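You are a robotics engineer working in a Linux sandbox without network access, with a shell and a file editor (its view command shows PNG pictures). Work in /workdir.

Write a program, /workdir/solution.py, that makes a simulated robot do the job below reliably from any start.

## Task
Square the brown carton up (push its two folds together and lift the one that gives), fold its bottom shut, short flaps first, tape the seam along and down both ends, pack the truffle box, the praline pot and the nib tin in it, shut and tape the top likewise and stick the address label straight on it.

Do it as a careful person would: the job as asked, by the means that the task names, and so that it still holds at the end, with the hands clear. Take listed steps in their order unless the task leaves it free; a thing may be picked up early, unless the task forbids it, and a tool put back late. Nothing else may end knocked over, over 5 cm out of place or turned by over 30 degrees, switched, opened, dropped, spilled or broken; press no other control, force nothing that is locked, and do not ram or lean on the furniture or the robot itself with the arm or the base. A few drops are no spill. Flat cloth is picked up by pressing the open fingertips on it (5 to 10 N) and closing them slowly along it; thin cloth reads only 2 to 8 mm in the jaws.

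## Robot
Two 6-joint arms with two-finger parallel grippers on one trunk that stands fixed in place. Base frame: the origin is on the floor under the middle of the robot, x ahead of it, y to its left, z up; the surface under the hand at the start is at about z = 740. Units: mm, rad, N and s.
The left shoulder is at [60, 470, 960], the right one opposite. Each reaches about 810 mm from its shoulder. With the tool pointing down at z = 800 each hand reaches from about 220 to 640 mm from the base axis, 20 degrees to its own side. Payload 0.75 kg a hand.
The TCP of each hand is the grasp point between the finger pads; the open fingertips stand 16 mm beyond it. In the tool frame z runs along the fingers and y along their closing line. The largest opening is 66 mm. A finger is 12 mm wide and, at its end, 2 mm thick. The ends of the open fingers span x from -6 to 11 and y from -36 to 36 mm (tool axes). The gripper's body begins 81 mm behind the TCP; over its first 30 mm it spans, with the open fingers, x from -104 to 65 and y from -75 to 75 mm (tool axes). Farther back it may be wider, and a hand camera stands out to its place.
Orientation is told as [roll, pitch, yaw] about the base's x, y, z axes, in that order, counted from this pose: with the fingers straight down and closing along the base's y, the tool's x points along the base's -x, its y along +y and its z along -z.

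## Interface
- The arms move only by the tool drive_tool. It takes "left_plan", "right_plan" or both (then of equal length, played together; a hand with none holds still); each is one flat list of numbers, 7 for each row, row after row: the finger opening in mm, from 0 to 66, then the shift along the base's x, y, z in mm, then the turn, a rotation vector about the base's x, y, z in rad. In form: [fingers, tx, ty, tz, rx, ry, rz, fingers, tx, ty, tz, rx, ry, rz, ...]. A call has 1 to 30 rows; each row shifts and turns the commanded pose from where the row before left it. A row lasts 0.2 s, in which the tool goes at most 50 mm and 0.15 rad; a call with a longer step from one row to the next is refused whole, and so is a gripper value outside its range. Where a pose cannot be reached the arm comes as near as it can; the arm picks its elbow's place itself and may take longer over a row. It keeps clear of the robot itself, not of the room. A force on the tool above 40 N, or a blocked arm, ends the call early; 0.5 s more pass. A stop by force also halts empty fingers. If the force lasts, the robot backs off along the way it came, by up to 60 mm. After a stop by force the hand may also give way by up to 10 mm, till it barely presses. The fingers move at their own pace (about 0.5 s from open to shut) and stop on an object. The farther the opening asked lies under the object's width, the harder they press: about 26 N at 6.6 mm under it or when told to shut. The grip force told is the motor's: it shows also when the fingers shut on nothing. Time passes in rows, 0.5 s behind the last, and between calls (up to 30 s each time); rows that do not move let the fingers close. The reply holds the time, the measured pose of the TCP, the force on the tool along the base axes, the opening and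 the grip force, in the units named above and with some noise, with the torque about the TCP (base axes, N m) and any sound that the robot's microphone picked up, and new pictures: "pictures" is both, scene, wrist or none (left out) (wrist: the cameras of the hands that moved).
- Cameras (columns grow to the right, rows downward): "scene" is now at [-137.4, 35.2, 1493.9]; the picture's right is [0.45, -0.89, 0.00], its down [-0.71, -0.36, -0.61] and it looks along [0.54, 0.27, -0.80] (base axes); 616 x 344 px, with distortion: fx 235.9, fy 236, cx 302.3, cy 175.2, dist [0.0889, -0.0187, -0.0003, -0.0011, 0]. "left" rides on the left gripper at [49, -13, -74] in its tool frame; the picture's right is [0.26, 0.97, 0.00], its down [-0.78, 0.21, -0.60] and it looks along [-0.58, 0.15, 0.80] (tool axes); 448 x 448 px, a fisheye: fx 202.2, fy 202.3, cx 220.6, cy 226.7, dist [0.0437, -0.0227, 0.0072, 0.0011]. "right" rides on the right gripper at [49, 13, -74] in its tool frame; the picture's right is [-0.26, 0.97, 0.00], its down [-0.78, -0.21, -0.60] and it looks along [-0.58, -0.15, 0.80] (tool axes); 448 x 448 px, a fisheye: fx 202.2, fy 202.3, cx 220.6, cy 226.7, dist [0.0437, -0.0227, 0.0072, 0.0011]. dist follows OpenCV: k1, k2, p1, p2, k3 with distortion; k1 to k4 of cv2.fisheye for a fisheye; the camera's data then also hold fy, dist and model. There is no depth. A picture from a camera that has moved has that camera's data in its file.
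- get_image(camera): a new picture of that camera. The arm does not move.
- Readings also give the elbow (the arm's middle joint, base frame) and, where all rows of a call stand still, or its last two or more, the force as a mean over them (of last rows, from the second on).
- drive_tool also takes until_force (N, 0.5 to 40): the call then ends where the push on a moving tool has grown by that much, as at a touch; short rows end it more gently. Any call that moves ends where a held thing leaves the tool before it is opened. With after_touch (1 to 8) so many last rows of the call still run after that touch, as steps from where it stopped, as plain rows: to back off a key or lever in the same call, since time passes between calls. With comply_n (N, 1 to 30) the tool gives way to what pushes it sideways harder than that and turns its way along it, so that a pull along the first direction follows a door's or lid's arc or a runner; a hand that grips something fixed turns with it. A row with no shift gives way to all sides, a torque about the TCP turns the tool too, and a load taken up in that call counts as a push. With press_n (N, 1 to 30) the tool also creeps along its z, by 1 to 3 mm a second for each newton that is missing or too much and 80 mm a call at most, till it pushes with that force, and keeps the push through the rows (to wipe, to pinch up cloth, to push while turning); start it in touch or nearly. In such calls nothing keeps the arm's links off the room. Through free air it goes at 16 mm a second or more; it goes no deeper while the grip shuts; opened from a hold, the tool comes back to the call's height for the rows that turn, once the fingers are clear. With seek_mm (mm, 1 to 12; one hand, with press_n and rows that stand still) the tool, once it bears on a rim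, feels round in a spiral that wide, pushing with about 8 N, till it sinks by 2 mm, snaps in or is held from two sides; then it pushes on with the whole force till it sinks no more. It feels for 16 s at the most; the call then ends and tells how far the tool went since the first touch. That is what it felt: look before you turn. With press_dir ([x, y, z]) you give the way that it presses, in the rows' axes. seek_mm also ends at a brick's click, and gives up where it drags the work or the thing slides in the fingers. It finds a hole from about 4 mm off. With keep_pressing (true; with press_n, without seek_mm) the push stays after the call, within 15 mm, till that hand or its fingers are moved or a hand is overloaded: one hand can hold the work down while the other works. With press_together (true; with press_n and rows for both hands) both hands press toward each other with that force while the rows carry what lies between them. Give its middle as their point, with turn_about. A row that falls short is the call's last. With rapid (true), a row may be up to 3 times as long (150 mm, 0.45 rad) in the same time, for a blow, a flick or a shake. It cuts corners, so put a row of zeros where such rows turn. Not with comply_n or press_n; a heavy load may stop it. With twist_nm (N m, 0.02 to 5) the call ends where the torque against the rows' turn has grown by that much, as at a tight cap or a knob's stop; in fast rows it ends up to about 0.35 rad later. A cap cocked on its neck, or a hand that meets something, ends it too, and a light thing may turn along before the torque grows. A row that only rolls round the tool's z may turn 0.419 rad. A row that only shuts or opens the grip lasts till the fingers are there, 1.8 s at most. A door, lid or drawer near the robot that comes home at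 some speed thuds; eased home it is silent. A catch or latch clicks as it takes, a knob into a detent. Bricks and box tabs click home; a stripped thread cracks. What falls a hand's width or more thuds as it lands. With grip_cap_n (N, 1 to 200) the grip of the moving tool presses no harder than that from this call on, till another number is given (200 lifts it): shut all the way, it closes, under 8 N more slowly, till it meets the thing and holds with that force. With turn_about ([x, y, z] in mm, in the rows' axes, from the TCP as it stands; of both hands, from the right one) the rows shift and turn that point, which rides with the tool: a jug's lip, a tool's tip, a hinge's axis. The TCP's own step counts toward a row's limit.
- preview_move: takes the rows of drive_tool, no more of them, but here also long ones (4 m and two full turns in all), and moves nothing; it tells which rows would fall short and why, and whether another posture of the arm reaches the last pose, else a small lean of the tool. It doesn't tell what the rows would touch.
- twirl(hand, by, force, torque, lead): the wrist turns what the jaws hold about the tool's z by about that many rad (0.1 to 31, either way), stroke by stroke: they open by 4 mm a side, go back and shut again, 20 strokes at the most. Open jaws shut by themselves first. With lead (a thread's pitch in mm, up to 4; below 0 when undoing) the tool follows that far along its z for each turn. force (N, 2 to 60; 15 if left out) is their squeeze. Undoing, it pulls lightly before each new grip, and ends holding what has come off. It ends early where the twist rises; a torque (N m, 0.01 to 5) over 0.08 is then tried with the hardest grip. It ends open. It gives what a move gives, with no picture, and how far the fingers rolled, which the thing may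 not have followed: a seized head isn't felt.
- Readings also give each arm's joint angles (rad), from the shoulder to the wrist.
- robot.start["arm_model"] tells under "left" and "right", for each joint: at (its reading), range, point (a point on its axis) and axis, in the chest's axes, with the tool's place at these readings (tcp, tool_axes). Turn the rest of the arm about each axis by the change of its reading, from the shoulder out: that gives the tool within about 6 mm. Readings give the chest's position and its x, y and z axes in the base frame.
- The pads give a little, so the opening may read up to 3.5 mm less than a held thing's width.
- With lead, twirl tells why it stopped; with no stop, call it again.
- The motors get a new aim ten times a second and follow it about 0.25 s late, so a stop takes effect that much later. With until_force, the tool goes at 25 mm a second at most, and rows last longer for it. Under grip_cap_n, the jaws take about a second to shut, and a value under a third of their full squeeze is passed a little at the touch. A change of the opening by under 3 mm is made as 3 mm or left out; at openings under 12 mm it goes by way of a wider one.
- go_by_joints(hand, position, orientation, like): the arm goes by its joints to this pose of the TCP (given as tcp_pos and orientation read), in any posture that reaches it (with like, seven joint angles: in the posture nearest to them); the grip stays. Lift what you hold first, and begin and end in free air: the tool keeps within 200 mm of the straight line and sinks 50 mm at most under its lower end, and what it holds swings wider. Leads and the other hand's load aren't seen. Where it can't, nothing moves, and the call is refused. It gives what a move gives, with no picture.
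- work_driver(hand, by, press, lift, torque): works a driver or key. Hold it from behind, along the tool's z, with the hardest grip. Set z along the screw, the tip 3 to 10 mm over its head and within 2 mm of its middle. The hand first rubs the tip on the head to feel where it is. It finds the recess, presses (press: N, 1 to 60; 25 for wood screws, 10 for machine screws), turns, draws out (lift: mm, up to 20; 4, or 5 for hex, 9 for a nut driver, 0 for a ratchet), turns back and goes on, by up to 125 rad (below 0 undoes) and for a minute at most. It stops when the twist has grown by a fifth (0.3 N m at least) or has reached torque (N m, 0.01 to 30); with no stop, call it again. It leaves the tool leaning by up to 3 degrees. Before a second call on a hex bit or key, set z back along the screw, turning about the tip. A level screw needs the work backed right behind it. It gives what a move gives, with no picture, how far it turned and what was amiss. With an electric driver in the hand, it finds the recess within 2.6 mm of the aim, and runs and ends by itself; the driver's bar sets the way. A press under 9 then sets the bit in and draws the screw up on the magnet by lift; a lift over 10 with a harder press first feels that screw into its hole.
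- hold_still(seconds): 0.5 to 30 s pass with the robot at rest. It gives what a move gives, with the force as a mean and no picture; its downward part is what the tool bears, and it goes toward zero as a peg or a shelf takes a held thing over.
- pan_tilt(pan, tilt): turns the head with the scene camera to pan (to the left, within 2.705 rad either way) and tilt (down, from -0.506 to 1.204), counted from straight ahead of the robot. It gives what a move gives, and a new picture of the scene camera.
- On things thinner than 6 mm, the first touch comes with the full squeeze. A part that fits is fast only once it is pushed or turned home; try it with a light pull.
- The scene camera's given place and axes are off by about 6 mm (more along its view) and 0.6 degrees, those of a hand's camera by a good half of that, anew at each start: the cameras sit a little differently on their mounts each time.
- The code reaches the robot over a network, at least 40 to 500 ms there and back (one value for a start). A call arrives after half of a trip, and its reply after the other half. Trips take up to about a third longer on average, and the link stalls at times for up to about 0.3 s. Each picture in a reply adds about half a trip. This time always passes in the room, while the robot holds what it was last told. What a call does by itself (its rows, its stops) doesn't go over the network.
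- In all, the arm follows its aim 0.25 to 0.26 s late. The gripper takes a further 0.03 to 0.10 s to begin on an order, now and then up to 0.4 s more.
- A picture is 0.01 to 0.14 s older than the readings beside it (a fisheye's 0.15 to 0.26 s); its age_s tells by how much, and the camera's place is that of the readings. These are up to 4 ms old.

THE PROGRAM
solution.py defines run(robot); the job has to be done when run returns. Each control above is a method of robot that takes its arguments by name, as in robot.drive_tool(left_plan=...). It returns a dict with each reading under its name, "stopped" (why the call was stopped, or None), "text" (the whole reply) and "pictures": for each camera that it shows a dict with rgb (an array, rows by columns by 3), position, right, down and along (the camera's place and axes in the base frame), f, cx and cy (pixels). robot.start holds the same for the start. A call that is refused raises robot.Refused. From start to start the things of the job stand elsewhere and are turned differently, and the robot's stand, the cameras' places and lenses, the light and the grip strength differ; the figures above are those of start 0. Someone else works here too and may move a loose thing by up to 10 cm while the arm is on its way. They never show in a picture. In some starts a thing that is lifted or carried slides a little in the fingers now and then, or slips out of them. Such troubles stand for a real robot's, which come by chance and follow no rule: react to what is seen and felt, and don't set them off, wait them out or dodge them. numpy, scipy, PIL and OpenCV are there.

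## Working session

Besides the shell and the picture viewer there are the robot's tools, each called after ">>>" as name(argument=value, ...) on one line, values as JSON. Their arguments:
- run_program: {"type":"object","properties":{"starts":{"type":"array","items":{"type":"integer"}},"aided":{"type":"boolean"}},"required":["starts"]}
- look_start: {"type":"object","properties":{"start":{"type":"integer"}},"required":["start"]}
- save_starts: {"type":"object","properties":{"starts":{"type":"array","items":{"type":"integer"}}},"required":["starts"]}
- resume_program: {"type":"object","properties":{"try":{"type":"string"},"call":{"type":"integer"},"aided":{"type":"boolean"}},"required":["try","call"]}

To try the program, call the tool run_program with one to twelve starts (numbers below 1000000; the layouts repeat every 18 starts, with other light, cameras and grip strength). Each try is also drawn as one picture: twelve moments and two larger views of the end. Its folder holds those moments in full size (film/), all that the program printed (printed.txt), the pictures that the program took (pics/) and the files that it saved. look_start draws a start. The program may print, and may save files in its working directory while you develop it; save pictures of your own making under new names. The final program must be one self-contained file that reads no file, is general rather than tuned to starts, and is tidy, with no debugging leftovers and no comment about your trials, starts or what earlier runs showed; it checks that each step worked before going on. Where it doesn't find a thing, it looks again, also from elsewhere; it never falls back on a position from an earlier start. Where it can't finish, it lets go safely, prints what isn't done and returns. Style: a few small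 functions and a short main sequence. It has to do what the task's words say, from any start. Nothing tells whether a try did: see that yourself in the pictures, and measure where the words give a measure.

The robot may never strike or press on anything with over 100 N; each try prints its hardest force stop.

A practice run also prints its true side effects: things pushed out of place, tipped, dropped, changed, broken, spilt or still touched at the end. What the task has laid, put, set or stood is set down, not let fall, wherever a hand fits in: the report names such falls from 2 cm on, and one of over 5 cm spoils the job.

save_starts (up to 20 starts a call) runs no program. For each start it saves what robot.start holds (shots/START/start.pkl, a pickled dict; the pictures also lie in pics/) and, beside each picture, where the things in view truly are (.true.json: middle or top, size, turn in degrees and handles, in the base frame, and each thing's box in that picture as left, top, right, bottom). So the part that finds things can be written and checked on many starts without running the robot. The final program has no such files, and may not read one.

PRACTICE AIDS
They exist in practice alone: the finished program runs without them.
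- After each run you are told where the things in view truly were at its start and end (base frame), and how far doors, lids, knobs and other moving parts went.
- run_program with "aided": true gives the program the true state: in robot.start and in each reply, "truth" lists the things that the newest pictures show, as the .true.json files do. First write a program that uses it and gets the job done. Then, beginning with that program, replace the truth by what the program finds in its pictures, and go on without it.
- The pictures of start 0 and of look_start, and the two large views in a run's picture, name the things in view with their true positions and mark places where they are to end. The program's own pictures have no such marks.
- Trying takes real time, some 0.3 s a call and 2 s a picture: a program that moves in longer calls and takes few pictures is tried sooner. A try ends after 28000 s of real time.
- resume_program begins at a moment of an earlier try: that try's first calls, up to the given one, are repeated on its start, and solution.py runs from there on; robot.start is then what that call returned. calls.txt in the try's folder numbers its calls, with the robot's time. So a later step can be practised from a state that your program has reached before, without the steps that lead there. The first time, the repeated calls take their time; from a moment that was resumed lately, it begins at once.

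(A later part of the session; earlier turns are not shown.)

```bash
cd /workdir && cat fin/4_motion.py
```

```text
# ---------------------------------------------------------------- moving the arms

STIFFNESS, FRICTION = vec(43, 265, 227, 12, 37, 10), vec(1.5, 13, 5, 3, 3, 3) / 1000
NO_PUSH, DECK_EDGE = np.zeros(3), vec(178, 0, 833)
Aim = namedtuple("Aim", "p R opening push", defaults=(None, None))


def tips(point, R, opening=None, push=None):
    return Aim(point - 16 * R[:, 2], R, opening, push)


@cache
def hand_shape(hand, opening):
    """Points all over the fingers, the rail, the cameras and the wrist."""
    half = (66 if opening is None else opening) / 2
    fingers = [grid((2 - wide, 2 + wide), (-half - thick, -half, half, half + thick), [z])
               for z, wide, thick in ((16, 6, 2), (1, 12, 8), (-14, 19, 15), (-45, 30, 28))]
    camera = grid((36, 62), (-14, 14), (-60, -86)) + Y * 13 * HANDS[hand]
    return np.vstack([*fingers, camera, grid((-25, 25), (-75, -38, 0, 38, 75), (-72, -100)),
                      grid((-45, -75, -104), (-22, 22), (-100, -130)), grid((-25, 25), (-30, 30), (-140, -200))])


class Arm:
    """Commands a soft arm so that it truly gets to its aim, and pushes there as asked."""

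    def __init__(self, cell, hand):
        self.cell, self.hand, self.calibration = cell, hand, cell.calibrations[hand]
        self.opening, self.push, self.push_point, self.holding = 66, NO_PUSH, np.zeros(3), None
        self.aim, self.drag, self.command = self.q, np.zeros(6), forward(hand, self.q - sag(self.q))
        self.bias, self.error = np.zeros(6), np.zeros(6)

    @property
    def q(self):
        return joint_reading(self.cell.reply, self.hand)

    @property
    def width(self):
        return self.cell.reply[self.hand + "_width"]

    @property
    def loaded(self):
        return isinstance(self.holding, Held) and self.width > 15

    @property
    def pose(self):
        return Aim(*true_pose(self.hand, self.q, self.calibration))

    @property
    def goal(self):
        return Aim(*true_pose(self.hand, self.aim, self.calibration))

    def points(self, aim):
        return aim.p + hand_shape(self.hand, aim.opening) @ aim.R.T

    def ease(self, aim, things=()):
        """The room (mm, or hundredths of a radian) that a pose leaves to the things, the robot and the joints' ends."""
        q, wrist = joints_for(self.hand, aim.p, aim.R, self.calibration), aim.p - aim.R[:, 2] * HAND
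        span, points = norm(wrist - shoulder(self.hand)), self.points(aim)
        deck = min(((points - DECK_EDGE)[:, ::2].max(1) - 10).min(), ((wrist - DECK_EDGE)[::2] - (27, 32)).max())
        joints = min(100 * margin(q) * np.sin(q[4]), 100 * q[4] - 20, 600 - span, span - 170)
        return min(joints, deck, *[distance(thing, points) for thing in things])

    def row(self, q, opening, push, bias):
        self.drag = np.clip(self.drag + (q - self.aim) / 0.003, -1, 1)
        self.aim, self.opening, self.push, self.bias = q, opening, push, bias
        p, R = forward(self.hand, q - sag(q) + FRICTION * self.drag + torques(self.hand, q, push, self.push_point) / STIFFNESS)
        shift, spin = p - bias[:3] - self.command[0], rotvec(turn(-bias[3:]) @ R @ self.command[1].T)
        excess = max(1, norm(shift) / 49.5, norm(spin) / 0.149)
        self.command = self.command[0] + shift / excess, turn(spin / excess) @ self.command[1]
        return [float(value) for value in (opening, *shift / excess, *spin / excess)]

    def move(self, way, **options):
        self.cell.move({self: way}, **options)

    def shift(self, offset, opening=None, push=None, **options):
        self.move(Aim(self.goal.p + offset, self.goal.R, opening, push), **options)

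    def bear_down(self, force):
        self.move(self.pose._replace(push=-Z * force), trim=0)

    def grip(self, opening, hold=3, **options):
        self.shift(0 * Z, opening, hold=hold, trim=0, **options)

    def travel(self, aim, floor=950, trim=0.6):
        """Goes by the joints, with the shoulder raised so that the hand and its load pass above `floor`."""
        shape, swing = hand_shape(self.hand, 66), 0.13
        if self.holding:
            shape, swing = np.vstack([shape, self.holding.in_tool(np.vstack(self.holding.thing.bulk))]), 0.08

        def raised(q):
            p, R = true_pose(self.hand, q, self.calibration)
            low = p[2] + (shape @ R[2]).min()
            return q if low > floor - 3 or q[1] < -1 else raised(q - np.eye(6)[1] * (floor - low) / 800)

        end = joints_for(self.hand, aim.p, aim.R, self.calibration)
        way = np.array([self.aim, *map(raised, np.linspace(self.aim, end, 2 + int(abs(end - self.aim).max() / 0.15))), end])
        spots = np.array([forward(self.hand, q)[0] for q in way])
        swings, steps = (norm(np.diff(path, axis=0), axis=1) for path in (way, spots))
        rows = np.r_[0, np.cumsum(np.maximum(swings / swing, steps / 30))]
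        track = np.array([np.interp(np.linspace(0, rows[-1], 2 + int(rows[-1])), rows, joint) for joint in way.T]).T
        opening = self.opening if aim.opening is None else aim.opening
        self.cell.play({self: [(q, opening, self.push) for q in track[1:]]}, hold=1, trim=trim)

    def park(self, floor=950):
        """With each retry the hand waits farther out, so that the cameras see the table afresh."""
        self.travel(Aim(vec(320, -(430 + 50 * self.cell.retries) * HANDS[self.hand], 1060), lean(0, 15)), floor, trim=0)


class Cell:
    """The robot, and what it knows of the things on its table."""

    def __init__(self, robot):
        self.robot, self.reply = robot, robot.start
        self.calibrations = {camera: np.zeros(17) for camera in (*HANDS, "scene")}
        self.left, self.right = self.arms = [Arm(self, hand) for hand in HANDS]
        self.carton, self.gun, self.label = Carton(), tape_gun(), address_label()
        self.goods = [truffle_box(), praline_pot(), nib_tin()]
        self.edge, self.gun_home, self.random = 220, None, np.random.default_rng(0)
        self.label_taken, self.retries = False, 0

    @property
    def others(self):
        return [*self.goods, self.gun, self.label]

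    @property
    def table(self):
        return grid(np.arange(self.edge + 15, 740, 8), range(-800, 440, 8), [0])

    def both(self, left_way, right_way, **options):
        self.move({self.left: left_way, self.right: right_way}, **options)

    def move(self, ways, step=15, swing=0.11, hold=2, trim=0.8, **options):
        """Takes arms through their aims in straight lines, by `step` mm or `swing` rad a row."""
        tracks = {arm: [(arm.aim, arm.opening, arm.push)] for arm in ways}
        for aims in zip(*[way if isinstance(way, list) else [way] for way in ways.values()]):
            starts = [true_pose(arm.hand, track[-1][0], arm.calibration) for arm, track in tracks.items()]
            legs = [(aim.p - p, rotvec(aim.R @ R.T)) for aim, (p, R) in zip(aims, starts)]
            whirl = max(abs(joints_for(arm.hand, aim.p, aim.R, arm.calibration, track[-1][0]) - track[-1][0]).max()
                        for (arm, track), aim in zip(tracks.items(), aims))
            count = 1 + int(max(whirl / 0.12, *[max(norm(shift) / step, norm(spin) / swing) for shift, spin in legs]))
            for (arm, track), aim, (p, R), (shift, spin) in zip(tracks.items(), aims, starts, legs):
                _, opening, push = track[-1]
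                for share in np.arange(1, count + 1) / count:
                    q = joints_for(arm.hand, p + shift * share, turn(spin * share) @ R, arm.calibration, track[-1][0])
                    track.append((q, opening if aim.opening is None else aim.opening,
                                  push if aim.push is None else push + (aim.push - push) * share))
        self.play({arm: track[1:] for arm, track in tracks.items()}, hold, trim, **options)

    def play(self, tracks, hold, trim, **options):
        """Sends the rows. In free air, `trim` is the share of the remaining error that the next move makes up for."""
        for arm, track in tracks.items():
            require(min(margin(q) for q, *_ in track) > 0, f"the {arm.hand} arm cannot reach its aim")
            biases = np.linspace(arm.bias, arm.bias + arm.error, len(track) + 1)[1:]
            track[:] = [(*state, bias) for state, bias in zip(track, biases)]
            track += track[-1:] * hold
        done = 0
        while done < len(track):
            plans = {arm.hand + "_plan": sum((arm.row(*state) for state in tracks[arm][done:done + 30]), []) for arm in tracks}
            self.reply = self.robot.drive_tool(**plans, **options)
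            if not self.reply["stopped"] and "out of reach" not in self.reply["text"]:
                done += 30
                continue
            for arm, track in tracks.items():
                arm.aim, arm.command, arm.bias, arm.error = arm.q, tool_pose(self.reply, arm.hand), np.zeros(6), np.zeros(6)
                track[:] = [(*state, arm.bias) for *state, _ in track]
            let_go = "left the tool" in self.reply["text"] and not any(arm.holding for arm in tracks)
            require(let_go, self.reply["stopped"] or "a pose is out of reach")
            done += np.argmin([norm(q - arm.aim) for q, *_ in track[done:done + 30]])
        for arm in tracks:
            arm.error = trim * np.r_[arm.pose.p - arm.goal.p, 0.75 * rotvec(arm.pose.R @ arm.goal.R.T)]

    def wait(self, seconds):
        self.reply = self.robot.hold_still(seconds=seconds)

    def look(self, camera):
        return View(camera, self.robot.get_image(camera=camera)["pictures"][camera], self.reply, self.calibrations[camera])

    def find(self, thing, flaps=(), least=0.3):
        """Looks for a thing all over the table, from the head and then from each hand."""
        before = thing.place.copy()
        for camera in ("scene", *HANDS):
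            if search(self.look(camera), thing, self.table, thing.yaws, flaps) > least:
                return
            thing.place[:] = before
        raise Trouble(f"the {thing.name} is not to be seen as it should be")

    def track(self, thing, camera="scene", flaps=()):
        """Measures a thing again, even if it has been shoved aside, and returns how far it has gone."""
        before = thing.place.copy()
        yaws = before[2] + np.unique(np.arange(-40, 41, 5) * (thing.spread[2] > 0))
        if search(self.look(camera), thing, around(before), yaws, flaps) < (0.5 if camera == "scene" else 0.4):
            thing.place[:] = before
            self.find(thing, flaps, 0.5)
        return norm((thing.place - before)[:3])


# ---------------------------------------------------------------- picking up and setting down

def come_to(cell, aims):
    """Brings hands next to the carton, and makes sure that it is still where it was."""
    for _ in range(3):
        for arm, aim in aims().items():
            arm.travel(aim, floor=cell.carton.rim)
        if cell.track(cell.carton) < 8:
            return
    raise Trouble("the carton does not stay in its place")


def roomiest(grasps, things=()):
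    """The first of the grasps that has room enough where the thing now is, else the one that has the most."""
    return lambda: max(grasps, key=lambda grasp: min(6, grasp.ease(grasp.thing.place, things, (0, 75))))


def pick_up(cell, thing, choose, floor, squeeze):
    """Takes a thing by the grasp that `choose` finds, and follows it if it is moved while the hand is on its way."""
    for _ in range(4):
        held = choose()
        arm = held.arm
        arm.travel(held.over(thing.place, 75)._replace(opening=held.opening), floor)
        if cell.track(thing, arm.hand) < 10:
            arm.move(held.over(thing.place, 45))
            if cell.track(thing, arm.hand) < 10:
                break
    else:
        raise Trouble(f"the {thing.name} does not stay in its place")
    arm.move(held.over(thing.place, 28))
    arm.move(held.over(thing.place), step=5, until_force=20)
    arm.grip(0, hold=7, grip_cap_n=squeeze)
    arm.holding = held
    require(arm.loaded, f"the {thing.name} is not between the fingers")
    return held


def check_hold(cell, held):
    """Sees how far a thing has swung and slid between the fingers, and returns whether that could be made out."""
    require(held.arm.loaded, f"the {held.thing.name} has slipped out")
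    view, hinge = cell.look(held.arm.hand), np.r_[held.R[:, 1], 0, 0, 0]
    best, slip = 0.5, (before := held.slip.copy())
    for swing, reaches in ((0, (8, 5, 3, 3)), *[(swing, (30, 15, 6, 3, 3)) for swing in (0, 0.2, -0.2, 0.4)]):
        held.slip[:] = before + hinge * swing
        share, = adjust([view], held, [(held.slip, hinge * (hinge @ held.slip), held.spread)], reaches)
        if share > best + 0.2 * (swing != 0):
            best, slip = share, held.slip.copy()
        if best > 0.75:
            break
    held.slip[:] = slip * (abs(slip) > held.slack).any()
    return best > 0.5


def set_down(cell, held, wanted, floor, hover=80, height=1, leeway=0):
    """The thing may be turned by up to `leeway` degrees from the wanted place if the arm's reach calls for it."""
    arm, places = held.arm, wanted + grid([0], [0], sorted(range(-leeway, leeway + 1, 5), key=abs))

    def handiest():
        return max(places, key=lambda place: min(15, held.ease(place, (), (0, hover / 2, hover))))

    arm.travel(held.over(handiest(), hover), floor)
    check_hold(cell, held)
    place = handiest()
    arm.travel(held.over(place, hover), floor=TABLE)
    for above in (*range(hover - 50, 30, -50), 22, 7):
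        arm.move(held.over(place, height + above), step=10 if above > 10 else 5)
    arm.move(held.over(place, height)._replace(push=NO_PUSH), step=3, trim=0)
    require(arm.loaded, f"the {held.thing.name} has slipped out")
    arm.holding, arm.push_point, held.thing.place[:] = None, 0 * Z, place * (held.thing.spread > 0)
    arm.grip(held.opening, grip_cap_n=200)
    arm.shift(Z * hover, step=12)


def neighbours(cell, thing):
    return [other for other in (cell.carton, *cell.others) if other.name != thing.name]


def require_on_table(cell, thing):
    """Guards against taking a part of something else for the thing."""
    require(min(distance(other, thing.at(Z[None])) for other in neighbours(cell, thing)) > 0, f"the {thing.name} is not on the table")


def has_fallen_over(cell, thing, fallen):
    """Looks for a thing that may have been dropped, from the head and then closely from a hand, and sees how it lies."""
    upright = deepcopy(thing)

    def likeliest(camera, spots):
        view = cell.look(camera)
        merits = {guess: min(1, search(view, guess, spots, guess.yaws)) * colour_score(view, guess) for guess in (upright, fallen)}
        return max(merits.items(), key=lambda option: option[1])

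    place = likeliest("scene", cell.table)[0].place
    above = vec(*place[:2], TABLE + 116 + fallen.size[2])
    aims = [(arm, Aim(above, lean(azimuth, 25), 66)) for arm in cell.arms for azimuth in range(-60, 61, 30)]
    arm, aim = max(aims, key=lambda option: option[0].ease(option[1], [cell.carton]))
    if arm.ease(aim, [cell.carton]) < 0:
        return False
    arm.travel(aim, floor=cell.carton.rim)
    found, merit = likeliest(arm.hand, around(place))
    arm.park(floor=cell.carton.rim)
    if merit < 0.25:
        return False
    require_on_table(cell, found)
    thing.place[:] = upright.place
    return found is fallen
```

```bash
cd /workdir && cat fin/6_close.py
```

```text
# ---------------------------------------------------------------- folding the flaps

LONG_FLAP = {"left": "far", "right": "near"}


def on_flap(carton, wall, radius, angle, gap, tilt, opening, skew=0, aside=0, force=0):
    """Fingertips on the outside of a flap that is folded by `angle`, `radius` from its crease."""
    pivot, span, normal = carton.flap(wall, angle)
    point = pivot + span * radius + normal * gap + carton.wall(wall)[2] * aside
    return tips(point, lean(heading(-carton.wall(wall)[1]) + skew, tilt), opening, -normal * force)


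def on_long_flap(carton, hand, angle, gap=6, aside=25):
    force = 4 * min(1, angle / 22) * (gap <= 6)
    return on_flap(carton, LONG_FLAP[hand], 66 - angle / 8, angle, gap, 50, 0, 45 - 5 * HANDS[hand], aside, force)


def fold_short_flaps(cell):
    """Both hands push at once, with the fingertips square enough to the flaps to keep the carton from giving way sideways."""
    carton = cell.carton

    def at(radius, angle, gap, tilt=47):
        return {arm: on_flap(carton, arm.hand, radius, angle, gap, tilt, 60) for arm in cell.arms}

    come_to(cell, lambda: at(65, 0, 28, 67))
    cell.move(at(60, 0, 15, 67))
    for radius, angle, tilt in ((60, 10, 67), (59, 30, 57), (56, 50, 47), (50, 70, 47), (45, 93, 47)):
        cell.move(at(radius, angle, 7, tilt), step=6, swing=0.07, hold=1)
    cell.wait(2)
    for angle, gap in ((65, 10), (35, 14), (30, 35)):
        cell.move(at(55, angle, gap), step=10, hold=0, trim=0)
    carton.fold(HANDS, 54)


def crease(cell, wall):
    """Squeezes a short flap against its wall from above, so that it stays level when it is let go."""
    right, carton = cell.right, cell.carton

    def astride(opening, height, gap):
        pivot, _, out = carton.flap(wall, 0)
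        return tips(pivot - out * (opening / 2 - 2 - gap) + Z * height, frame(-Z, out * -HANDS[wall]), opening)

    come_to(cell, lambda: {right: astride(58, 65, 10)})
    right.move(astride(58, 0, 10), step=6, hold=1)
    right.move(astride(58, -27, 10), step=5)
    right.move(astride(50, -27, 2), step=5)
    right.move(astride(22, -27, 0), step=4, hold=6, trim=0)
    require(right.width < 30, f"the {wall} short flap does not give way")
    cell.wait(4)
    right.move(astride(54, -27, 6), step=5, trim=0)
    right.move(astride(54, 70, 6), step=12, hold=0, trim=0)
    carton.fold([wall], 88)


def push_long_flaps(cell, arms, angles, aside=25):
    for angle in angles:
        cell.move({arm: on_long_flap(cell.carton, arm.hand, angle, aside=aside) for arm in arms}, step=5, hold=1, trim=0.4)


def release_long_flaps(cell):
    carton = cell.carton
    cell.wait(6)
    cell.move({arm: [on_long_flap(carton, arm.hand, angle, 10) for angle in (70, 50, 35)] for arm in cell.arms}, step=10, trim=0)
    for arm in cell.arms:
        arm.park(floor=carton.rim)
    carton.fold(WALLS, 88)
    carton.fold(LONG_FLAP.values(), 52)
    cell.track(carton, flaps=LONG_FLAP.values())
    require(min(carton.flaps[wall, UPPER] for wall in WALLS) > 38, "a long flap has not folded")


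def fold_long_flaps(cell):
    carton = cell.carton
    come_to(cell, lambda: {arm: on_long_flap(carton, arm.hand, 0, 28) for arm in cell.arms[::-1]})
    for gap in (18, 8):
        cell.move({arm: on_long_flap(carton, arm.hand, 0, gap) for arm in cell.arms}, step=6)
    push_long_flaps(cell, cell.arms, range(8, 90, 8))
    release_long_flaps(cell)


def fold_bottom(cell):
    if cell.carton.flaps["near", UPPER] < 25:
        stand_on_end(cell)
        centre(cell)
        fold_short_flaps(cell)
        cell.left.park(floor=cell.carton.rim)
        for wall in HANDS:
            crease(cell, wall)
    fold_long_flaps(cell)


def fold_top(cell):
    """The pots leave no room to crease the left short flap, so it is held down till the near long flap covers it."""
    left, right, carton = cell.left, cell.right, cell.carton

    def on_left_flap(radius, angle, gap, force=0):
        return on_flap(carton, "left", radius, angle, gap, 44, 0, aside=-36, force=force)

    if carton.flaps["near", UPPER] > 25:
        return fold_long_flaps(cell)
    fold_short_flaps(cell)
    left.move(on_left_flap(60, 30, 45))
    crease(cell, "right")
    come_to(cell, lambda: {right: on_long_flap(carton, "right", 0, 28, 60)})
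    right.move(on_long_flap(carton, "right", 0, 12, 60), step=8)
    left.move(on_left_flap(40, 50, 10), step=8, hold=1)
    for angle in (65, 80, 90):
        left.move(on_left_flap(40, angle, 6, (angle - 50) / 8), step=4, trim=0.4)
    left.move(on_left_flap(36, 98, 5, 12), step=3, trim=0)
    left.bear_down(20)
    push_long_flaps(cell, [right], range(8, 90, 8), 60)
    right.move(on_flap(carton, "near", 64, 88, 6, 50, 0, 40, force=4), step=6, trim=0.4)
    right.move(on_flap(carton, "near", 64, 90, 4, 50, 0, 40, force=10), trim=0)
    right.bear_down(17)
    left.shift(Z * 12 + level(carton.place[2]) * 25, push=NO_PUSH, step=6, hold=0, trim=0)
    left.shift(Z * 50 + level(carton.place[2]) * 60, step=12, hold=0)
    carton.fold(("left", "near"), 88)
    come_to(cell, lambda: {left: on_long_flap(carton, "left", 0, 28)})
    left.move(on_long_flap(carton, "left", 0, 10), step=8)
    push_long_flaps(cell, [left], range(8, 90, 8))
    release_long_flaps(cell)


# ---------------------------------------------------------------- taping

GUN_WORK_PLACE = vec(500, -540, 25)  # within easy reach, and clear of the hand that turns the carton over


def handle_grasp(pitch, skew=0):
    """The tool's axes in the gun's, with the fingers across the handle and pointing `pitch` degrees towards the nose."""
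    return yawed(skew) @ frame(X * np.sin(rad(pitch)) - Z * np.cos(rad(pitch)), -Y)


def turn_gun_over(cell, upturned):
    """Lifts the gun by its handle's end till it hangs, spins it half round and lets it down nose first."""
    right, gun = cell.right, cell.gun

    def at(ahead, up, roll=180):
        return Aim(gun.at(vec(ahead - 138, -17, 31 + up)), lean(gun.place[2], 20, roll))

    grasps = [Held(right, upturned, vec(-138, 17, 23), lean(0, tilt), 50) for tilt in (20, 5, -10)]
    pick_up(cell, upturned, roomiest(grasps), cell.carton.rim, 200)
    right.holding, gun.place[:] = None, GUN_WORK_PLACE
    right.move(at(190, 300, 0), step=8)
    right.travel(at(190, 300), floor=TABLE)
    right.move([at(80, 265), at(20, 195), at(0, 0)], step=6, trim=0)
    right.grip(50)
    right.shift(Z * 80)


def take_gun(cell):
    """Once lifted, the gun swings till its handle rests against the hand, and the camera sees the red hub of its roll."""
    right, lying = cell.right, cell.gun
    if cell.retries and has_fallen_over(cell, lying, upturned := upturned_gun()):
        turn_gun_over(cell, upturned)
    grasps = [Held(right, lying, GUN_GRIP, handle_grasp(pitch, skew), 50) for skew in (0, -4, 4, -8, 8) for pitch in (44, 37, 30)]
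    gun = pick_up(cell, lying, roomiest(grasps), cell.carton.rim, 200)
    if cell.gun_home is None:
        cell.gun_home = lying.place.copy()
    gun.R, gun.slack, gun.colour, gun.parts = handle_grasp(53), 0, "hub", [ring(GUN_ROLL + Z * 25.5, 37)]
    right.push_point = gun.in_tool(GUN_ROLL)
    right.shift(Z * 60, push=Z * 4, step=8, hold=3, trim=0)
    require(check_hold(cell, gun), "the tape gun does not sit in the hand as it should")
    return gun


def gun_place(cell):
    """The gun goes back to where it was found once the top is shut."""
    return cell.gun_home if cell.carton.flaps["far", LOWER] > 45 else GUN_WORK_PLACE


def lay_gun_down(cell, gun):
    set_down(cell, gun, gun_place(cell), cell.carton.top()[2] + 50, leeway=20)


def tidy_gun(cell):
    """Sees that the gun lies where it belongs, and fetches it if it has fallen elsewhere."""
    if not cell.retries:
        cell.track(cell.gun)
    if cell.retries or (abs(cell.gun.place - gun_place(cell)) > 27).any():
        lay_gun_down(cell, take_gun(cell))
        cell.right.park()


def hold_down(cell, along, far, skew, opening):
    """The left fingertips come down on the long flaps and keep them and the carton in place."""
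    spot, R = cell.carton.top(along, far), lean(cell.carton.place[2] + 180 + skew, 50)
    cell.left.move(tips(spot + Z * 38, R, opening), step=10, hold=1)
    cell.left.move([tips(spot + Z * up, R, push=-Z * force) for up, force in ((22, 2), (10, 5), (4, 9))], step=4, trim=0)


def run_tape(cell, gun):
    """Up the right wall, along the seam and down the left wall, steered by where the roller is seen to be."""
    left, right, carton = cell.left, cell.right, cell.carton
    t = level(carton.place[2])
    steady = copy(gun)

    def aim(along, up, rake):
        return steady.aim(GUN_ROLLER, carton.top(along, 0, up), frame(np.cross(Z, t), -t) @ yawed(-rake))

    def roll(*way, against=NO_PUSH, force=0, gain=0.8, step=5, swing=0.05, hold=2):
        pressing = {"press_n": force, "press_dir": against.tolist()} if force else {}
        right.move([aim(*stop) for stop in way], step=step, swing=swing, hold=hold, trim=0, **pressing)
        check_hold(cell, gun)
        error = gun.at(GUN_ROLLER) - carton.top(way[-1][0], 0, way[-1][1])
        require(norm(error) < 45, "the tape gun has left its path")
        right.error[:3] = gain * (error - against * (against @ error))
        return way[-1][1] + error[2]

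    right.travel(aim(-170, 25, 50), floor=carton.top()[2] + 60)
    require(check_hold(cell, gun), "the tape gun does not sit in the hand as it should")
    steady.slip = gun.slip.copy()
    roll((-164, 10, 50))
    roll((-149, -37, 52), step=15)
    roll((-132, -43, 52))
    roll((-128, -43, 52), against=t, force=4, hold=28)
    roll((-126, -12, 50), against=t, force=4, step=3)
    roll((-126, 14, 46), step=3, gain=1)
    roll((-104, 16, 0), swing=0.08)
    roll((-102, 13, 0), against=-Z, force=2, hold=24)
    for along, rake in ((-70, -8), (-30, -12)):
        roll((along, 12, rake), against=-Z, force=1.5)
    left.shift(Z * 45 + t * 30, push=NO_PUSH, step=8, hold=0, trim=0)
    hold_down(cell, 60, 58, -45, 0)
    for along in (20, 70, 96):
        roll((along, 12, -12), against=-Z, force=1.5)
    roll((98, 32, -12), gain=1)
    roll((118, 18, -52), swing=0.08)
    roll((130, 14, -52), (131, -2, -52))
    roll((126, -2, -52), against=-t, force=4, hold=14)
    for up in (-10, -18, -25, -30, -34, -37, -40):
        if roll((126, up, -52), against=-t, force=4, step=3) < -38:
            break
    for along, rake in ((126, -42), (126, -34), (129, -26)):
        roll((along, -41, rake), against=t)
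    for along, up in ((150, -35), (155, -25), (155, 40)):
        roll((along, up, -26), step=8, gain=1)
    right.travel(aim(-164, 100, 10), floor=carton.top()[2] + 110)
    left.shift(Z * 45, push=NO_PUSH, step=8, trim=0)
    left.park()


def is_taped(view, carton, spots):
    """Whether the (along, up) spots on the seam's line are warmer in colour than the card on both sides."""
    rgb = sample(view.rgb, view.project(np.array([[carton.top(along, far, up) for far in (0, -42, 42)] for along, up in spots])))
    warmth = np.log(rgb[..., 0] / rgb[..., 2])
    return (warmth[:, 0] - warmth[:, 1:].min(1) > 0.2).all()


def check_tape(cell):
    carton = cell.carton
    cell.track(carton, flaps=LONG_FLAP.values())
    require(min(carton.flaps[wall, UPPER] for wall in WALLS) > 68, "the long flaps have come open")
    carton.fold(WALLS, 90)
    require(is_taped(cell.look("scene"), carton, grid(range(-95, 96, 10), [0])), "the tape does not cover the seam")
    for arm in cell.arms:
        side = HANDS[arm.hand]
        arm.travel(Aim(carton.top(-190 * side, 0, 30), lean(carton.place[2] + 97 - 97 * side, 40), 66), floor=carton.top()[2] + 30)
        taped = is_taped(cell.look(arm.hand), carton, grid([-114 * side], (-10, -20, -30)))
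        arm.park()
        require(taped, f"the tape does not run down the {arm.hand} end")


def tape_seam(cell):
    left, carton = cell.left, cell.carton
    if cell.retries and manages(cell, check_tape, cell):
        return
    centre(cell)
    gun = take_gun(cell)
    come_to(cell, lambda: {left: tips(carton.top(8, 0, 60), lean(carton.place[2] + 180, 50), 66)})
    hold_down(cell, 8, 0, 0, 66)
    carton.fold(WALLS, 90)
    cell.track(carton)
    run_tape(cell, gun)
    lay_gun_down(cell, gun)
    check_tape(cell)


# ---------------------------------------------------------------- carrying the carton between both hands

def between_hands(cell, p, yaw, tilt=82, roll=0, gap=0, force=9):
    """The left fingertips are a pivot on one end wall; the right ones press on the other and can roll the carton round."""
    t = level(yaw)
    spin, pivot = turn(-t * rad(roll)), lean(yaw + 184, 77, -55)
    driver = spin @ lean(yaw, tilt if roll < 90 else 180 - tilt, 180)
    return {cell.left: tips(p + t * (114 + gap) - spin @ Z * 11, pivot, 0, -t * force),
            cell.right: tips(p - t * (114 + gap + 6 * np.cos(rad(tilt))) - driver @ X * 2, driver, 50, t * force)}


def carry(cell, *stops, step=4, swing=0.03, trim=0, hold=1):
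    poses = [between_hands(cell, *stop) for stop in stops]
    cell.move({arm: [pose[arm] for pose in poses] for arm in cell.arms}, step=step, swing=swing, trim=trim, hold=hold)


def clamp(cell, depth):
    """Presses on both end walls, `depth` under the top, and lifts the carton a little."""
    carton = cell.carton
    come_to(cell, lambda: between_hands(cell, carton.top(up=35 - depth), carton.place[2], gap=32, force=0))
    for gap, force in ((20, 0), (6, 0), (0, 0), (0, 4.5), (0, 9)):
        stop = carton.top(up=gap * 0.7 - depth), carton.place[2], 82, 0, gap, force
        carry(cell, stop, step=3 + gap / 4, trim=0.8 * (gap > 0), hold=2)
    carry(cell, (carton.top(up=15 - depth), carton.place[2]), hold=0)


def unclamp(cell, place, height, roll):
    end = vec(*place[:2], TABLE + height)
    carry(cell, (end + Z * 20, place[2], 82, roll), (end, place[2], 82, roll))
    for force in (4.5, 0):
        carry(cell, (end, place[2], 82, roll, 0, force), hold=2)
    carry(cell, (end + Z * 10, place[2], 80, roll, 20, 0), step=6, swing=0.08)
    carry(cell, (end + Z * 150, place[2], 65, roll, 45, 0), step=20, swing=0.08)
    cell.carton.place[:] = place
    for arm in cell.arms:
        arm.park()


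def centre(cell):
    """Brings the upturned carton back to its work place if it has wandered."""
    if cell.carton.flaps["far", LOWER] < 45 and norm((cell.carton.place - WORK_PLACE)[:3] * (1, 1, 3)) > 18:
        clamp(cell, 30)
        unclamp(cell, WORK_PLACE, 145, 0)
        cell.track(cell.carton)


def turn_over(cell):
    carton, high = cell.carton, vec(390, -155, 895)
    if carton.flaps["far", LOWER] > 45:
        return
    centre(cell)
    clamp(cell, 75)
    carry(cell, (high, 122, 90))
    carry(cell, *[(high, 122, 90, roll) for roll in range(20, 181, 20)], swing=0.12)
    for wall in WALLS:
        carton.flaps[wall, LOWER][0], carton.flaps[wall, UPPER][0] = 90, 0
    unclamp(cell, vec(390, -168, 125, 90), 76, 180)
    cell.track(carton)
```

```bash
cd /workdir && cat fin/9_main.py fin/5_setup.py; cat dev/ctx.sh; cat dev/harness.py
```

```text
# ---------------------------------------------------------------- the job

STEPS = [("finding the carton", survey), ("calibrating the arms", calibrate), ("squaring the carton up", square_up),
         ("standing it bottom up", stand_on_end), ("folding the bottom", fold_bottom), ("taping the bottom", tape_seam),
         ("laying the tape gun aside", tidy_gun), ("turning the carton over", turn_over), ("packing the truffle box", pack_next),
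         ("packing the praline pot", pack_next), ("packing the nib tin", pack_next), ("folding the top", fold_top),
         ("taping the top", tape_seam), ("sticking the label on", stick_label), ("putting the tape gun back", tidy_gun)]


def manages(cell, action, *arguments, **options):
    with suppress(Trouble, ValueError, cell.robot.Refused):
        action(*arguments, **options)
        return True
    return False


def stand_back(cell):
    """Takes the free hands out of the way and puts back what is held. Returns whether both hands are empty."""
    for arm in sorted(cell.arms[::-1], key=lambda arm: arm.holding is not None):
        arm.error[:3] = (arm.pose.p - arm.goal.p) * (arm.loaded or not arm.push.any())
        for above in (0, 40, 80):
            if arm.loaded:
                manages(cell, set_down, cell, arm.holding, arm.holding.thing.place, cell.carton.rim + above, leeway=20)
        if arm.loaded:
            return False
        arm.holding, arm.push_point = None, 0 * Z
        manages(cell, arm.move, arm.pose._replace(opening=min(66, arm.width + 30), push=NO_PUSH), trim=0, grip_cap_n=200)
        manages(cell, arm.park, floor=cell.carton.rim)
    return True


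def take_stock(cell):
    """Measures the carton afresh, whatever its corners and its flaps have done."""
    carton, view = cell.carton, cell.look("scene")
    options = [(fit(view, carton) + 0.1, carton)]
    lying = [(corner, 0, 0, 0) for corner in range(2, 103, 20)]
    standing = [(90, 0, 0, 0), (90, 70, 0, 0), (90, 88, 52, 0), (90, 88, 52, 52), (90, 90, 90, 90)]
    for corner, short, near, far in standing if carton.standing else lying:
        guess = deepcopy(carton)
        guess.place[3], guess.spread[3] = corner, 10 * (corner > 2)
        for wall, angle in zip(WALLS, (short, short, near, far)):
            guess.fold([wall], angle)
        options.append((search(view, guess, around(carton.place), carton.yaws), guess))
    cell.carton = max(options, key=lambda option: option[0])[1]


def attempt(cell, name, step):
    cell.retries = 0
    while True:
        try:
            if cell.retries:
                take_stock(cell)
            step(cell)
            return True
        except (Trouble, ValueError, cell.robot.Refused) as trouble:
            print(f"Trouble with {name}: {trouble}.")
            cell.retries += 1
            if not stand_back(cell) or cell.retries > 3:
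                return False


def run(robot):
    cell = Cell(robot)
    for number, (name, step) in enumerate(STEPS):
        if not attempt(cell, name, step):
            print("Not done: " + ", ".join(name for name, _ in STEPS[number:]) + ".")
            return
# ---------------------------------------------------------------- getting to know the scene and the arms

def survey(cell):
    cell.robot.pan_tilt(pan=0.0, tilt=0.95)
    for arm in cell.arms:
        arm.park()
    cell.find(cell.carton)


def viewpoints(arm, carton, random):
    """Poses from which the hand's camera sees the flat carton, with the wrist in all kinds of postures."""
    corners, aims = np.vstack(carton.solids()), []
    while len(aims) < 9:
        p = carton.pose[0] + random.uniform((-220, -200, 130), (150, 200, 270)) - Y * 60 * HANDS[arm.hand]
        aim = Aim(p, lean(*random.uniform((-180, 0, -180), (180, 85, 180))), 66)
        rays, roll = unit((corners - p) @ aim.R - vec(49, 0, -74)), abs(inverse(arm.hand, p, aim.R)[3])
        in_view = (rays @ vec(-0.58, -0.15 * HANDS[arm.hand], 0.8) > 0.5) & (rays[:, 0] > -0.4)
        if (in_view.mean() > 0.6 and np.digitize(roll, (0.8, 1.8)) == len(aims) % 3 and arm.ease(aim) > 20
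                and p[0] < 640 and (p - aim.R[:, 2] * HAND)[0] > 200 and arm.points(aim)[:, 2].min() > 870):
            aims.append(aim)
    return sorted(aims, key=lambda aim: inverse(arm.hand, aim.p, aim.R)[3])


def calibrate(cell):
    """The flat carton serves as the pattern from which the cameras' mounts and the joints' offsets are learned."""
    carton, views = cell.carton, []
    for calibration in cell.calibrations.values():
        calibration[:] = 0
    cell.track(carton)
    for arm in cell.arms:
        for aim in viewpoints(arm, carton, cell.random):
            arm.travel(aim, floor=880)
            cell.wait(0.5)
            views.append(cell.look(arm.hand))
        arm.park()
    views.append(cell.look("scene"))
    unknowns = [(calibration, np.zeros(17), CAMERA_SPREAD if camera == "scene" else ARM_SPREAD)
                for camera, calibration in cell.calibrations.items()]
    shares = adjust(views, carton, unknowns + [(carton.place, carton.place.copy(), carton.spread)], (30, 20, 10, 5, 3, 2, 2))
    require(shares.min() > 0.6, "the pictures of the carton do not agree")
    cell.edge = views[-1].table_edge()
    for thing in cell.others:
        cell.find(thing)


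# ---------------------------------------------------------------- squaring the carton up and standing it on end

def left_fold(place):
    return vec(*place[:2], TABLE + 4) + level(place[2]) * (110 + 75 * np.cos(rad(place[3])))


def right_fold(fold, yaw, corner):
    return fold - level(yaw) * (220 + 150 * np.cos(rad(corner))) + Z * 150 * np.sin(rad(corner))


def opening_room(cell, place):
    """The room that the hands have beside the folds of the flat carton at a place."""
    fold, along, yaw = left_fold(place), level(place[2]), place[2]
    return min(cell.left.ease(tips(fold + along * 14 - Z * 4, lean(yaw + 180, 2)), cell.others),
               cell.right.ease(tips(right_fold(fold, yaw, 0) - along * 12 + Z * 4, lean(yaw, 26)), cell.others))


def drag_into_place(cell):
    """Slides the flat carton under the fingertips to where both hands have room at its folds. It only turns while it slides."""
    right, carton = cell.right, cell.carton
    target = max(grid(range(380, 431, 10), range(-230, -149, 10), (86, 90, 94, 98), [2]),
                 key=lambda place: min(opening_room(cell, place), 25) - norm((place[:3] - (405, -170, 90)) * (1, 0.5, 3)) / 15)
    for tolerance in (14, 18, 24, 30):
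        cell.track(carton)
        if norm((carton.place - target)[:3] * (1, 1, 3)) < tolerance and opening_room(cell, carton.place) > 3:
            return

        def on(place, height, force=0):
            return tips(vec(*place[:2], TABLE + 11 + height), lean(place[2] - 90, 5), 66, -Z * force)

        right.travel(on(carton.place, 50), floor=880)
        if cell.track(carton) > 8:
            continue
        right.move(on(carton.place, 6), step=12)
        right.move(on(carton.place, 0, 12), step=2, trim=0)
        strokes = np.linspace(carton.place, target, 3 + 2 * round(abs(target - carton.place)[2] / 7))
        strokes[1::2, :2] -= 20 * (len(strokes) > 3)
        right.move([on(place, 0, 12) for place in strokes[1:]], step=8, swing=0.04, trim=0)
        right.move([on(target, 2), on(target, 60)], step=10)
        carton.place[:3] = target[:3]
        right.park()
    raise Trouble("the flat carton does not slide into place")


def square_up(cell):
    """The left fingers stop the one fold while the right ones push and lift the other."""
    left, right, carton = cell.left, cell.right, cell.carton
    if carton.place[3] > 87:
        return
    if carton.place[3] < 8:
        drag_into_place(cell)
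    fold, yaw, opened = left_fold(carton.place), carton.place[2], carton.place[3] - 2
    along = level(yaw)

    def stop(gap, height, tilt=2, force=0):
        tilts = np.arange(np.clip(opened - 44, tilt, 50), 51, 2)
        aims = [tips(fold + along * gap + Z * height, lean(yaw + 180, more), 66, -Z * force) for more in tilts]
        return max(aims, key=lambda aim: min(0, left.ease(aim)))

    def lift(corner, bite, height):
        return tips(right_fold(fold, yaw, max(corner, opened)) + along * bite + Z * height, lean(yaw, 26), 66)

    left.travel(stop(15, 90), floor=880)
    right.travel(lift(0, -12, 80), floor=880)
    require(cell.track(carton) < 6, "the carton has moved")
    cell.both(stop(14, 12), lift(0, -12, 14), step=12)
    cell.both(stop(13, 2), lift(0, -12, 4), step=4)
    left.move(stop(13, -4, force=12), step=2, trim=0)
    right.move(lift(0, 26, 4), step=5, trim=0)
    right.move([lift(corner, 30 - corner / 5, -3) for corner in (8, 16, 25, 42)], step=6, trim=0)
    for share, corner, tilt in ((0, 44, 2), (0.3, 52, 7), (0.55, 60, 14), (0.75, 75, 32), (0.95, 90, 45), (1, 102, 50)):
        shift = share * (fold[1] + 115)
        cell.both(stop(8 - shift, 1.5, tilt), lift(corner, 18 - corner / 7 - shift, -2), step=6, trim=0)
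    right.shift(0 * Z, push=-Z * 4, trim=0)  # keeps the carton's base from sliding away once the stop is gone
    left.move([stop(gap - shift, height, tilt) for gap, height, tilt in ((35, 15, 48), (70, 100, 35), (70, 190, 40))], trim=0)
    carton.place[:], carton.spread[3] = (*(fold - along * (shift + 95))[:2], yaw, 101), 10
    cell.track(carton)
    require(carton.place[3] > 88, "the carton has not opened")
    overbend(cell)


def overbend(cell):
    """Presses the opened carton on to its creases' end, so that it springs back to just square."""
    left, right, carton = cell.left, cell.right, cell.carton
    fold, yaw, opened = left_fold(carton.place), *carton.place[2:]

    def on_roof(corner, gap, force=0):
        return tips(right_fold(fold, yaw, corner) + level(yaw) * 185 + Z * gap, lean(-78, 50), 66, -Z * force)

    def on_fold(corner, bite=4, height=0):
        return tips(right_fold(fold, yaw, corner) + level(yaw) * bite + Z * height, lean(yaw, 26), 66, NO_PUSH)

    left.move(on_roof(opened, 35))
    left.move(on_roof(opened, 16), step=6)
    left.move(on_roof(opened, 7, 3), step=3, trim=0)
    corners = (108, 116, 124, 130, 135)
    cell.both([on_roof(corner, 7, 4) for corner in corners], [on_fold(corner, 0) for corner in corners], step=6, trim=0)
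    cell.wait(8)
    left.move(on_roof(130, 50), step=10, trim=0)
    left.park()
    right.move([on_fold(corner, 4, 5) for corner in (128, 115, 100, 85, 75)] + [on_fold(75, -40, 45)], step=8, trim=0)
    carton.place[:] = *(fold - level(yaw) * 110)[:2], yaw, 90
    cell.track(carton)
    require(87 < carton.place[3] < 98, "the carton has not stayed square")


WORK_PLACE = vec(391, -161, 127.5, 90)  # only close to here can both hands reach all over the upturned carton


def stand_on_end(cell):
    """Pinches the long wall that lies on top and stands the carton bottom up; if it has swung round, sets it right."""
    right, carton = cell.right, cell.carton

    def at(back, height, pitch):
        pivot, out, _ = carton.flap("near", 0, LOWER)
        return Aim(pivot + out * back + Z * height, turn(np.cross(out, Z) * rad(pitch)) @ frame(-out, -Z))

    def over(place, height):
        far = level(place[2] - 90)
        return Aim(vec(*place[:2], TABLE + 177 + height) + far * 77, frame(-Z, -far))

    if not carton.standing:
        square_up(cell)
        come_to(cell, lambda: {right: at(100, 110, 30)._replace(opening=60)})
        right.move(at(104, 24, 14), step=20)
        right.move([at(50, 14, 5), at(5, 0, 0)], step=10)
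        way = [at(5, 80, 15), at(-25, 130, 50), over(WORK_PLACE, 40)]
    elif abs(carton.place[2] - WORK_PLACE[2]) > 10:
        come_to(cell, lambda: {right: over(carton.place, 98)._replace(opening=44)})
        right.move(over(carton.place, 0), step=10)
        way = [over(carton.place, 20), over(WORK_PLACE, 20)]
    else:
        return
    right.grip(0)
    require(1 < right.width < 8, "the carton's wall is not between the fingers")
    right.holding = carton
    right.move(way, swing=0.08, trim=0)
    right.move(over(WORK_PLACE, 15), step=10)
    right.move(over(WORK_PLACE, 0), step=4, trim=0)
    right.holding = None
    carton.place[:], carton.standing = WORK_PLACE, True
    right.grip(40)
    right.park(floor=carton.rim)
    cell.track(carton)


#!/bin/bash
# ctx.sh run_dir pattern before after : log lines round the first match, without tracebacks
grep -v "^    [~a-zA-Z^]\|^  File\|^$\|^Traceback" /workdir/runs/$1/log.txt | grep -v "heard: rip" | grep -m${M:-1} -B${3:-6} -A${4:-6} -E "$2" | cut -c1-${W:-135}


# ================= DEV HARNESS
import pickle,sys,traceback,base64,zlib,time
np.set_printoptions(precision=1,suppress=True,linewidth=200)
LOGF=open('log.txt','w');LOG=[]
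def say(*a): print(*a,file=LOGF,flush=True)
def I(v): return str(np.round(v).astype(int).tolist()).replace(' ','')
def where():
    f=sys._getframe(2);o=[]
    while f:
        if f.f_code.co_name not in('play','move','both','shift','grip','look','call','run','<listcomp>','wait','<module>','track2','run0') and f.f_globals is globals(): o.append(f.f_code.co_name)
        f=f.f_back
    return '<'.join(o[:2])
def flapline(T):
    return ' '.join('%s=%.0f'%(''.join(w[0] for w in n.split()[2:]),t['now']) for n,t in sorted(T.items()) if 'now' in t and abs(t['now'])>2.5 and 'back wall' not in n and 'right wall' not in n)
def truecarton(T):
    T={n[13:]:t for n,t in T.items() if n.startswith('brown carton')}
    th=[T[n+' wall']['now'] if n!='back' else 180-T['back wall']['now'] for n in('left','right','back') if n+' wall' in T]
    th=rad(np.mean(th)) if th else np.pi/2;d=vec(-np.cos(th),np.sin(th),0);m=vec(d[1],-d[0],0);P=[];Q=[]
    for n,c in {'left':110*X+2*m,'right':-110*X-2*m,'front':-75*d-2*Y,'back':75*d+2*Y}.items():
        for e,w in((-1,' bottom flap'),(1,' top flap')):
            if n+w in T: P.append(c+Z*e*(44 if n in HANDS else 48));Q.append(T[n+w]['pivot'])
        w=n+' wall' if n!='front' else ''
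        if w in T: P.append(c);Q.append(T[w]['centre'])
    if len(P)<4: return None
    P,Q=np.array(P),np.array(Q);R=Rotation.align_vectors(Q-Q.mean(0),P-P.mean(0))[0].as_matrix();p=Q.mean(0)-R@P.mean(0)
    return vec(p[0],p[1],heading(R[:,0]),np.degrees(th)),p,R
def trueplace(T,thing):
    if thing.name=='carton': t=truecarton(T);return t and (t[0],t[1][2])
    t=T.get({'tape gun':'red tape gun'}.get(thing.name,thing.name))
    return t and (vec(*t['centre'][:2],t['yaw']+90*(thing.name=='address label')),t['centre'][2])
class Spy:
    def __init__(s,robot): s.r=robot;s.start=robot.start;s.Refused=robot.Refused;s.n=N0;s.T={};s.cell=None;s.now={}
    def __getattr__(s,name):
        def call(**k):
            w=where()
            if FILM and name=='drive_tool' and any(f in w for f in FILM): k['pictures']='both'
            s.n+=1;r=getattr(s.r,name)(**k);e=dict(r,n=s.n,tag=w,call=name);LOG.append(e);c=s.cell
            s.now={t['name']:t for t in r.get('truth') or []} or s.now;s.T.update(s.now)
            if name=='get_image': e['of']={k:v for k,v in c.reply.items() if k not in('pictures','truth')};e['state']=snapshot(c)
            for l in r['text'].split('\n'):
                if l and not l.startswith(('left_','right_','time_s','chest','head pan','stops so','left joints','right joints','pictures')) and name!='get_image': say('   >>',l[:200])
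            if name=='drive_tool':
                o=''
                for a in c.arms:
                    if a.hand+'_plan' in k:
                        p,R=true_pose(a.hand,joint_reading(r,a.hand),a.calibration)
                        o+=' %s%s e%s F%s w%.1f'%(a.hand[0].upper(),I(p),I(p-a.goal.p),I(r[a.hand+'_ft_force']),r[a.hand+'_width'])
                t=truecarton(s.now) if k.get('pictures') else None
                say(s.n,w+o,'| '+flapline(s.now)+' '+I([*t[0],t[1][2]]) if t else '')
            return r
        return call
def snapshot(c):
    keep=lambda o,*no:{k:v for k,v in o.__dict__.items() if k not in no}
    return pickle.dumps({'cal':c.calibrations,'things':[keep(t,'patches','parts','bulk','colour','size','round') for t in(c.carton,*c.others)],'arms':[keep(a,'cell','holding') for a in c.arms],
        'holding':[getattr(a.holding,'name',None) for a in c.arms],'cell':keep(c,'robot','reply','left','right','arms','calibrations','carton','gun','label','goods'),'names':[t.name for t in(c.carton,*c.others)]})
def restore(c,blob):
    d=pickle.loads(blob);T={t.name:t for t in(c.carton,*c.others)};c.calibrations=d['cal'];c.__dict__.update(d['cell'])
    for n,v in zip(d['names'],d['things']): T[n].__dict__.update({k:x for k,x in v.items() if k not in('colour','size','round')})
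    c.goods=[g for g in c.goods if g.name in d['names']]
    for a,v,h in zip(c.arms,d['arms'],d['holding']): a.__dict__.update(v if norm(v['aim']-a.q)<.1 else {'calibration':v['calibration']});a.holding=T.get(h)
fit0=fit
def fit(views,thing,flaps=()):
    q=fit0(views,thing,flaps);t=trueplace(SPY.now,thing)
    if sys._getframe(1).f_code.co_name=='<dictcomp>' or sys._getframe(1).f_locals.get('thing',thing) is not thing: return q
    e='' if not t else 'err %s z%.0f'%(np.round(np.r_[(thing.place-t[0])[:2],wrap((thing.place-t[0])[2:],180)*(thing.spread[2:]>0)],1),t[1])
    say('  %d fit'%SPY.n,views.name[0],thing.name,I(thing.place),'q',I(q*100),e,*(['flaps',I([thing.flaps[f,UPPER][0] for f in flaps]),flapline(SPY.now)] if flaps else []));return q
def roller_truth(gun):
    t=SPY.now.get('red tape gun')
    if not t or 'handles' not in t: return ''
    C=vec(*t['centre']);d=unit(C-t['handles'][0]);w=gun.at(Z)-gun.at(0*Z);w=unit(w-d*(d@w));G=np.c_[d,np.cross(w,d),w]@turn(-Z*rad(10.3))
    return 'vs truth '+I((gun.at(GUN_ROLLER)-C-G@(GUN_ROLLER*FLAT))@SPY.cell.carton.pose[1])
def adjust(views,thing,unknowns,reaches,f=adjust):
    q=f(views,thing,unknowns,reaches)
    if isinstance(thing,Held):
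        c=SPY.cell;t=SPY.now.get(thing.thing.name)
        say('      held',I(q*100),'slip',I(thing.slip*[57,57,57,1,1,1]),*(['roller',I((thing.at(GUN_ROLLER)-c.carton.top())@c.carton.pose[1]),roller_truth(thing)] if thing.thing is c.gun else
            ['vs truth',I(thing.at(Z*thing.thing.size[2]/2)-t['centre']),'tilt',t['tilt']] if t else []))
    return q
if 'is_taped' in globals():
    def is_taped(view,carton,spots,f=is_taped):
        m=np.array(spots);m=grid(m[:1,0],range(-5,-70,-5)) if m[0,1] else grid(range(-105,106,15),[0])
        rgb=sample(view.rgb,view.project(np.array([[carton.top(a,far,up) for far in(0,-42,42)] for a,up in m])));w=np.log(rgb[...,0]/rgb[...,2])
        say('    tape',view.name,I(100*(w[:,0]-w[:,1:].min(1))));return f(view,carton,spots)
run0=run;cell0=Cell.__init__
def init(c,robot):
    cell0(c,robot);robot.cell=c
    if STATE: restore(c,zlib.decompress(base64.b64decode(STATE)))
Cell.__init__=init
def spied(i,step):
    def go(cell):
        if not any(e.get('step')==i for e in LOG): pickle.dump((SPY.n,snapshot(cell)),open('state%d.pkl'%i,'wb'))
        LOG.append({'step':i});say('== step',i,STEPS0[i][0],'call',SPY.n,'cpu %.0f'%time.process_time())
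        try: step(cell)
        except Exception: say(''.join(traceback.format_exc().splitlines(True)[-7:]));raise
    return go
STEPS0=list(STEPS);STEPS[:]=[(n,spied(i,f)) for i,(n,f) in enumerate(STEPS0)][FIRST:LAST+1]
def run(robot):
    global SPY
    SPY=Spy(robot)
    try:
        run0(SPY)
        if LAST+1<len(STEPS0): pickle.dump((SPY.n,snapshot(SPY.cell)),open('state%d.pkl'%(LAST+1),'wb'))
    except Exception: say('ABORT',traceback.format_exc()[-300:]);print('abort')
    say('== end call',SPY.n,'cpu %.0f'%time.process_time())
    for e in LOG:
        for p in (e.get('pictures') or {}).values(): p['rgb']=cv2.imencode('.png',p['rgb'])[1].tobytes()
    pickle.dump(LOG,open('log.pkl','wb'))
```

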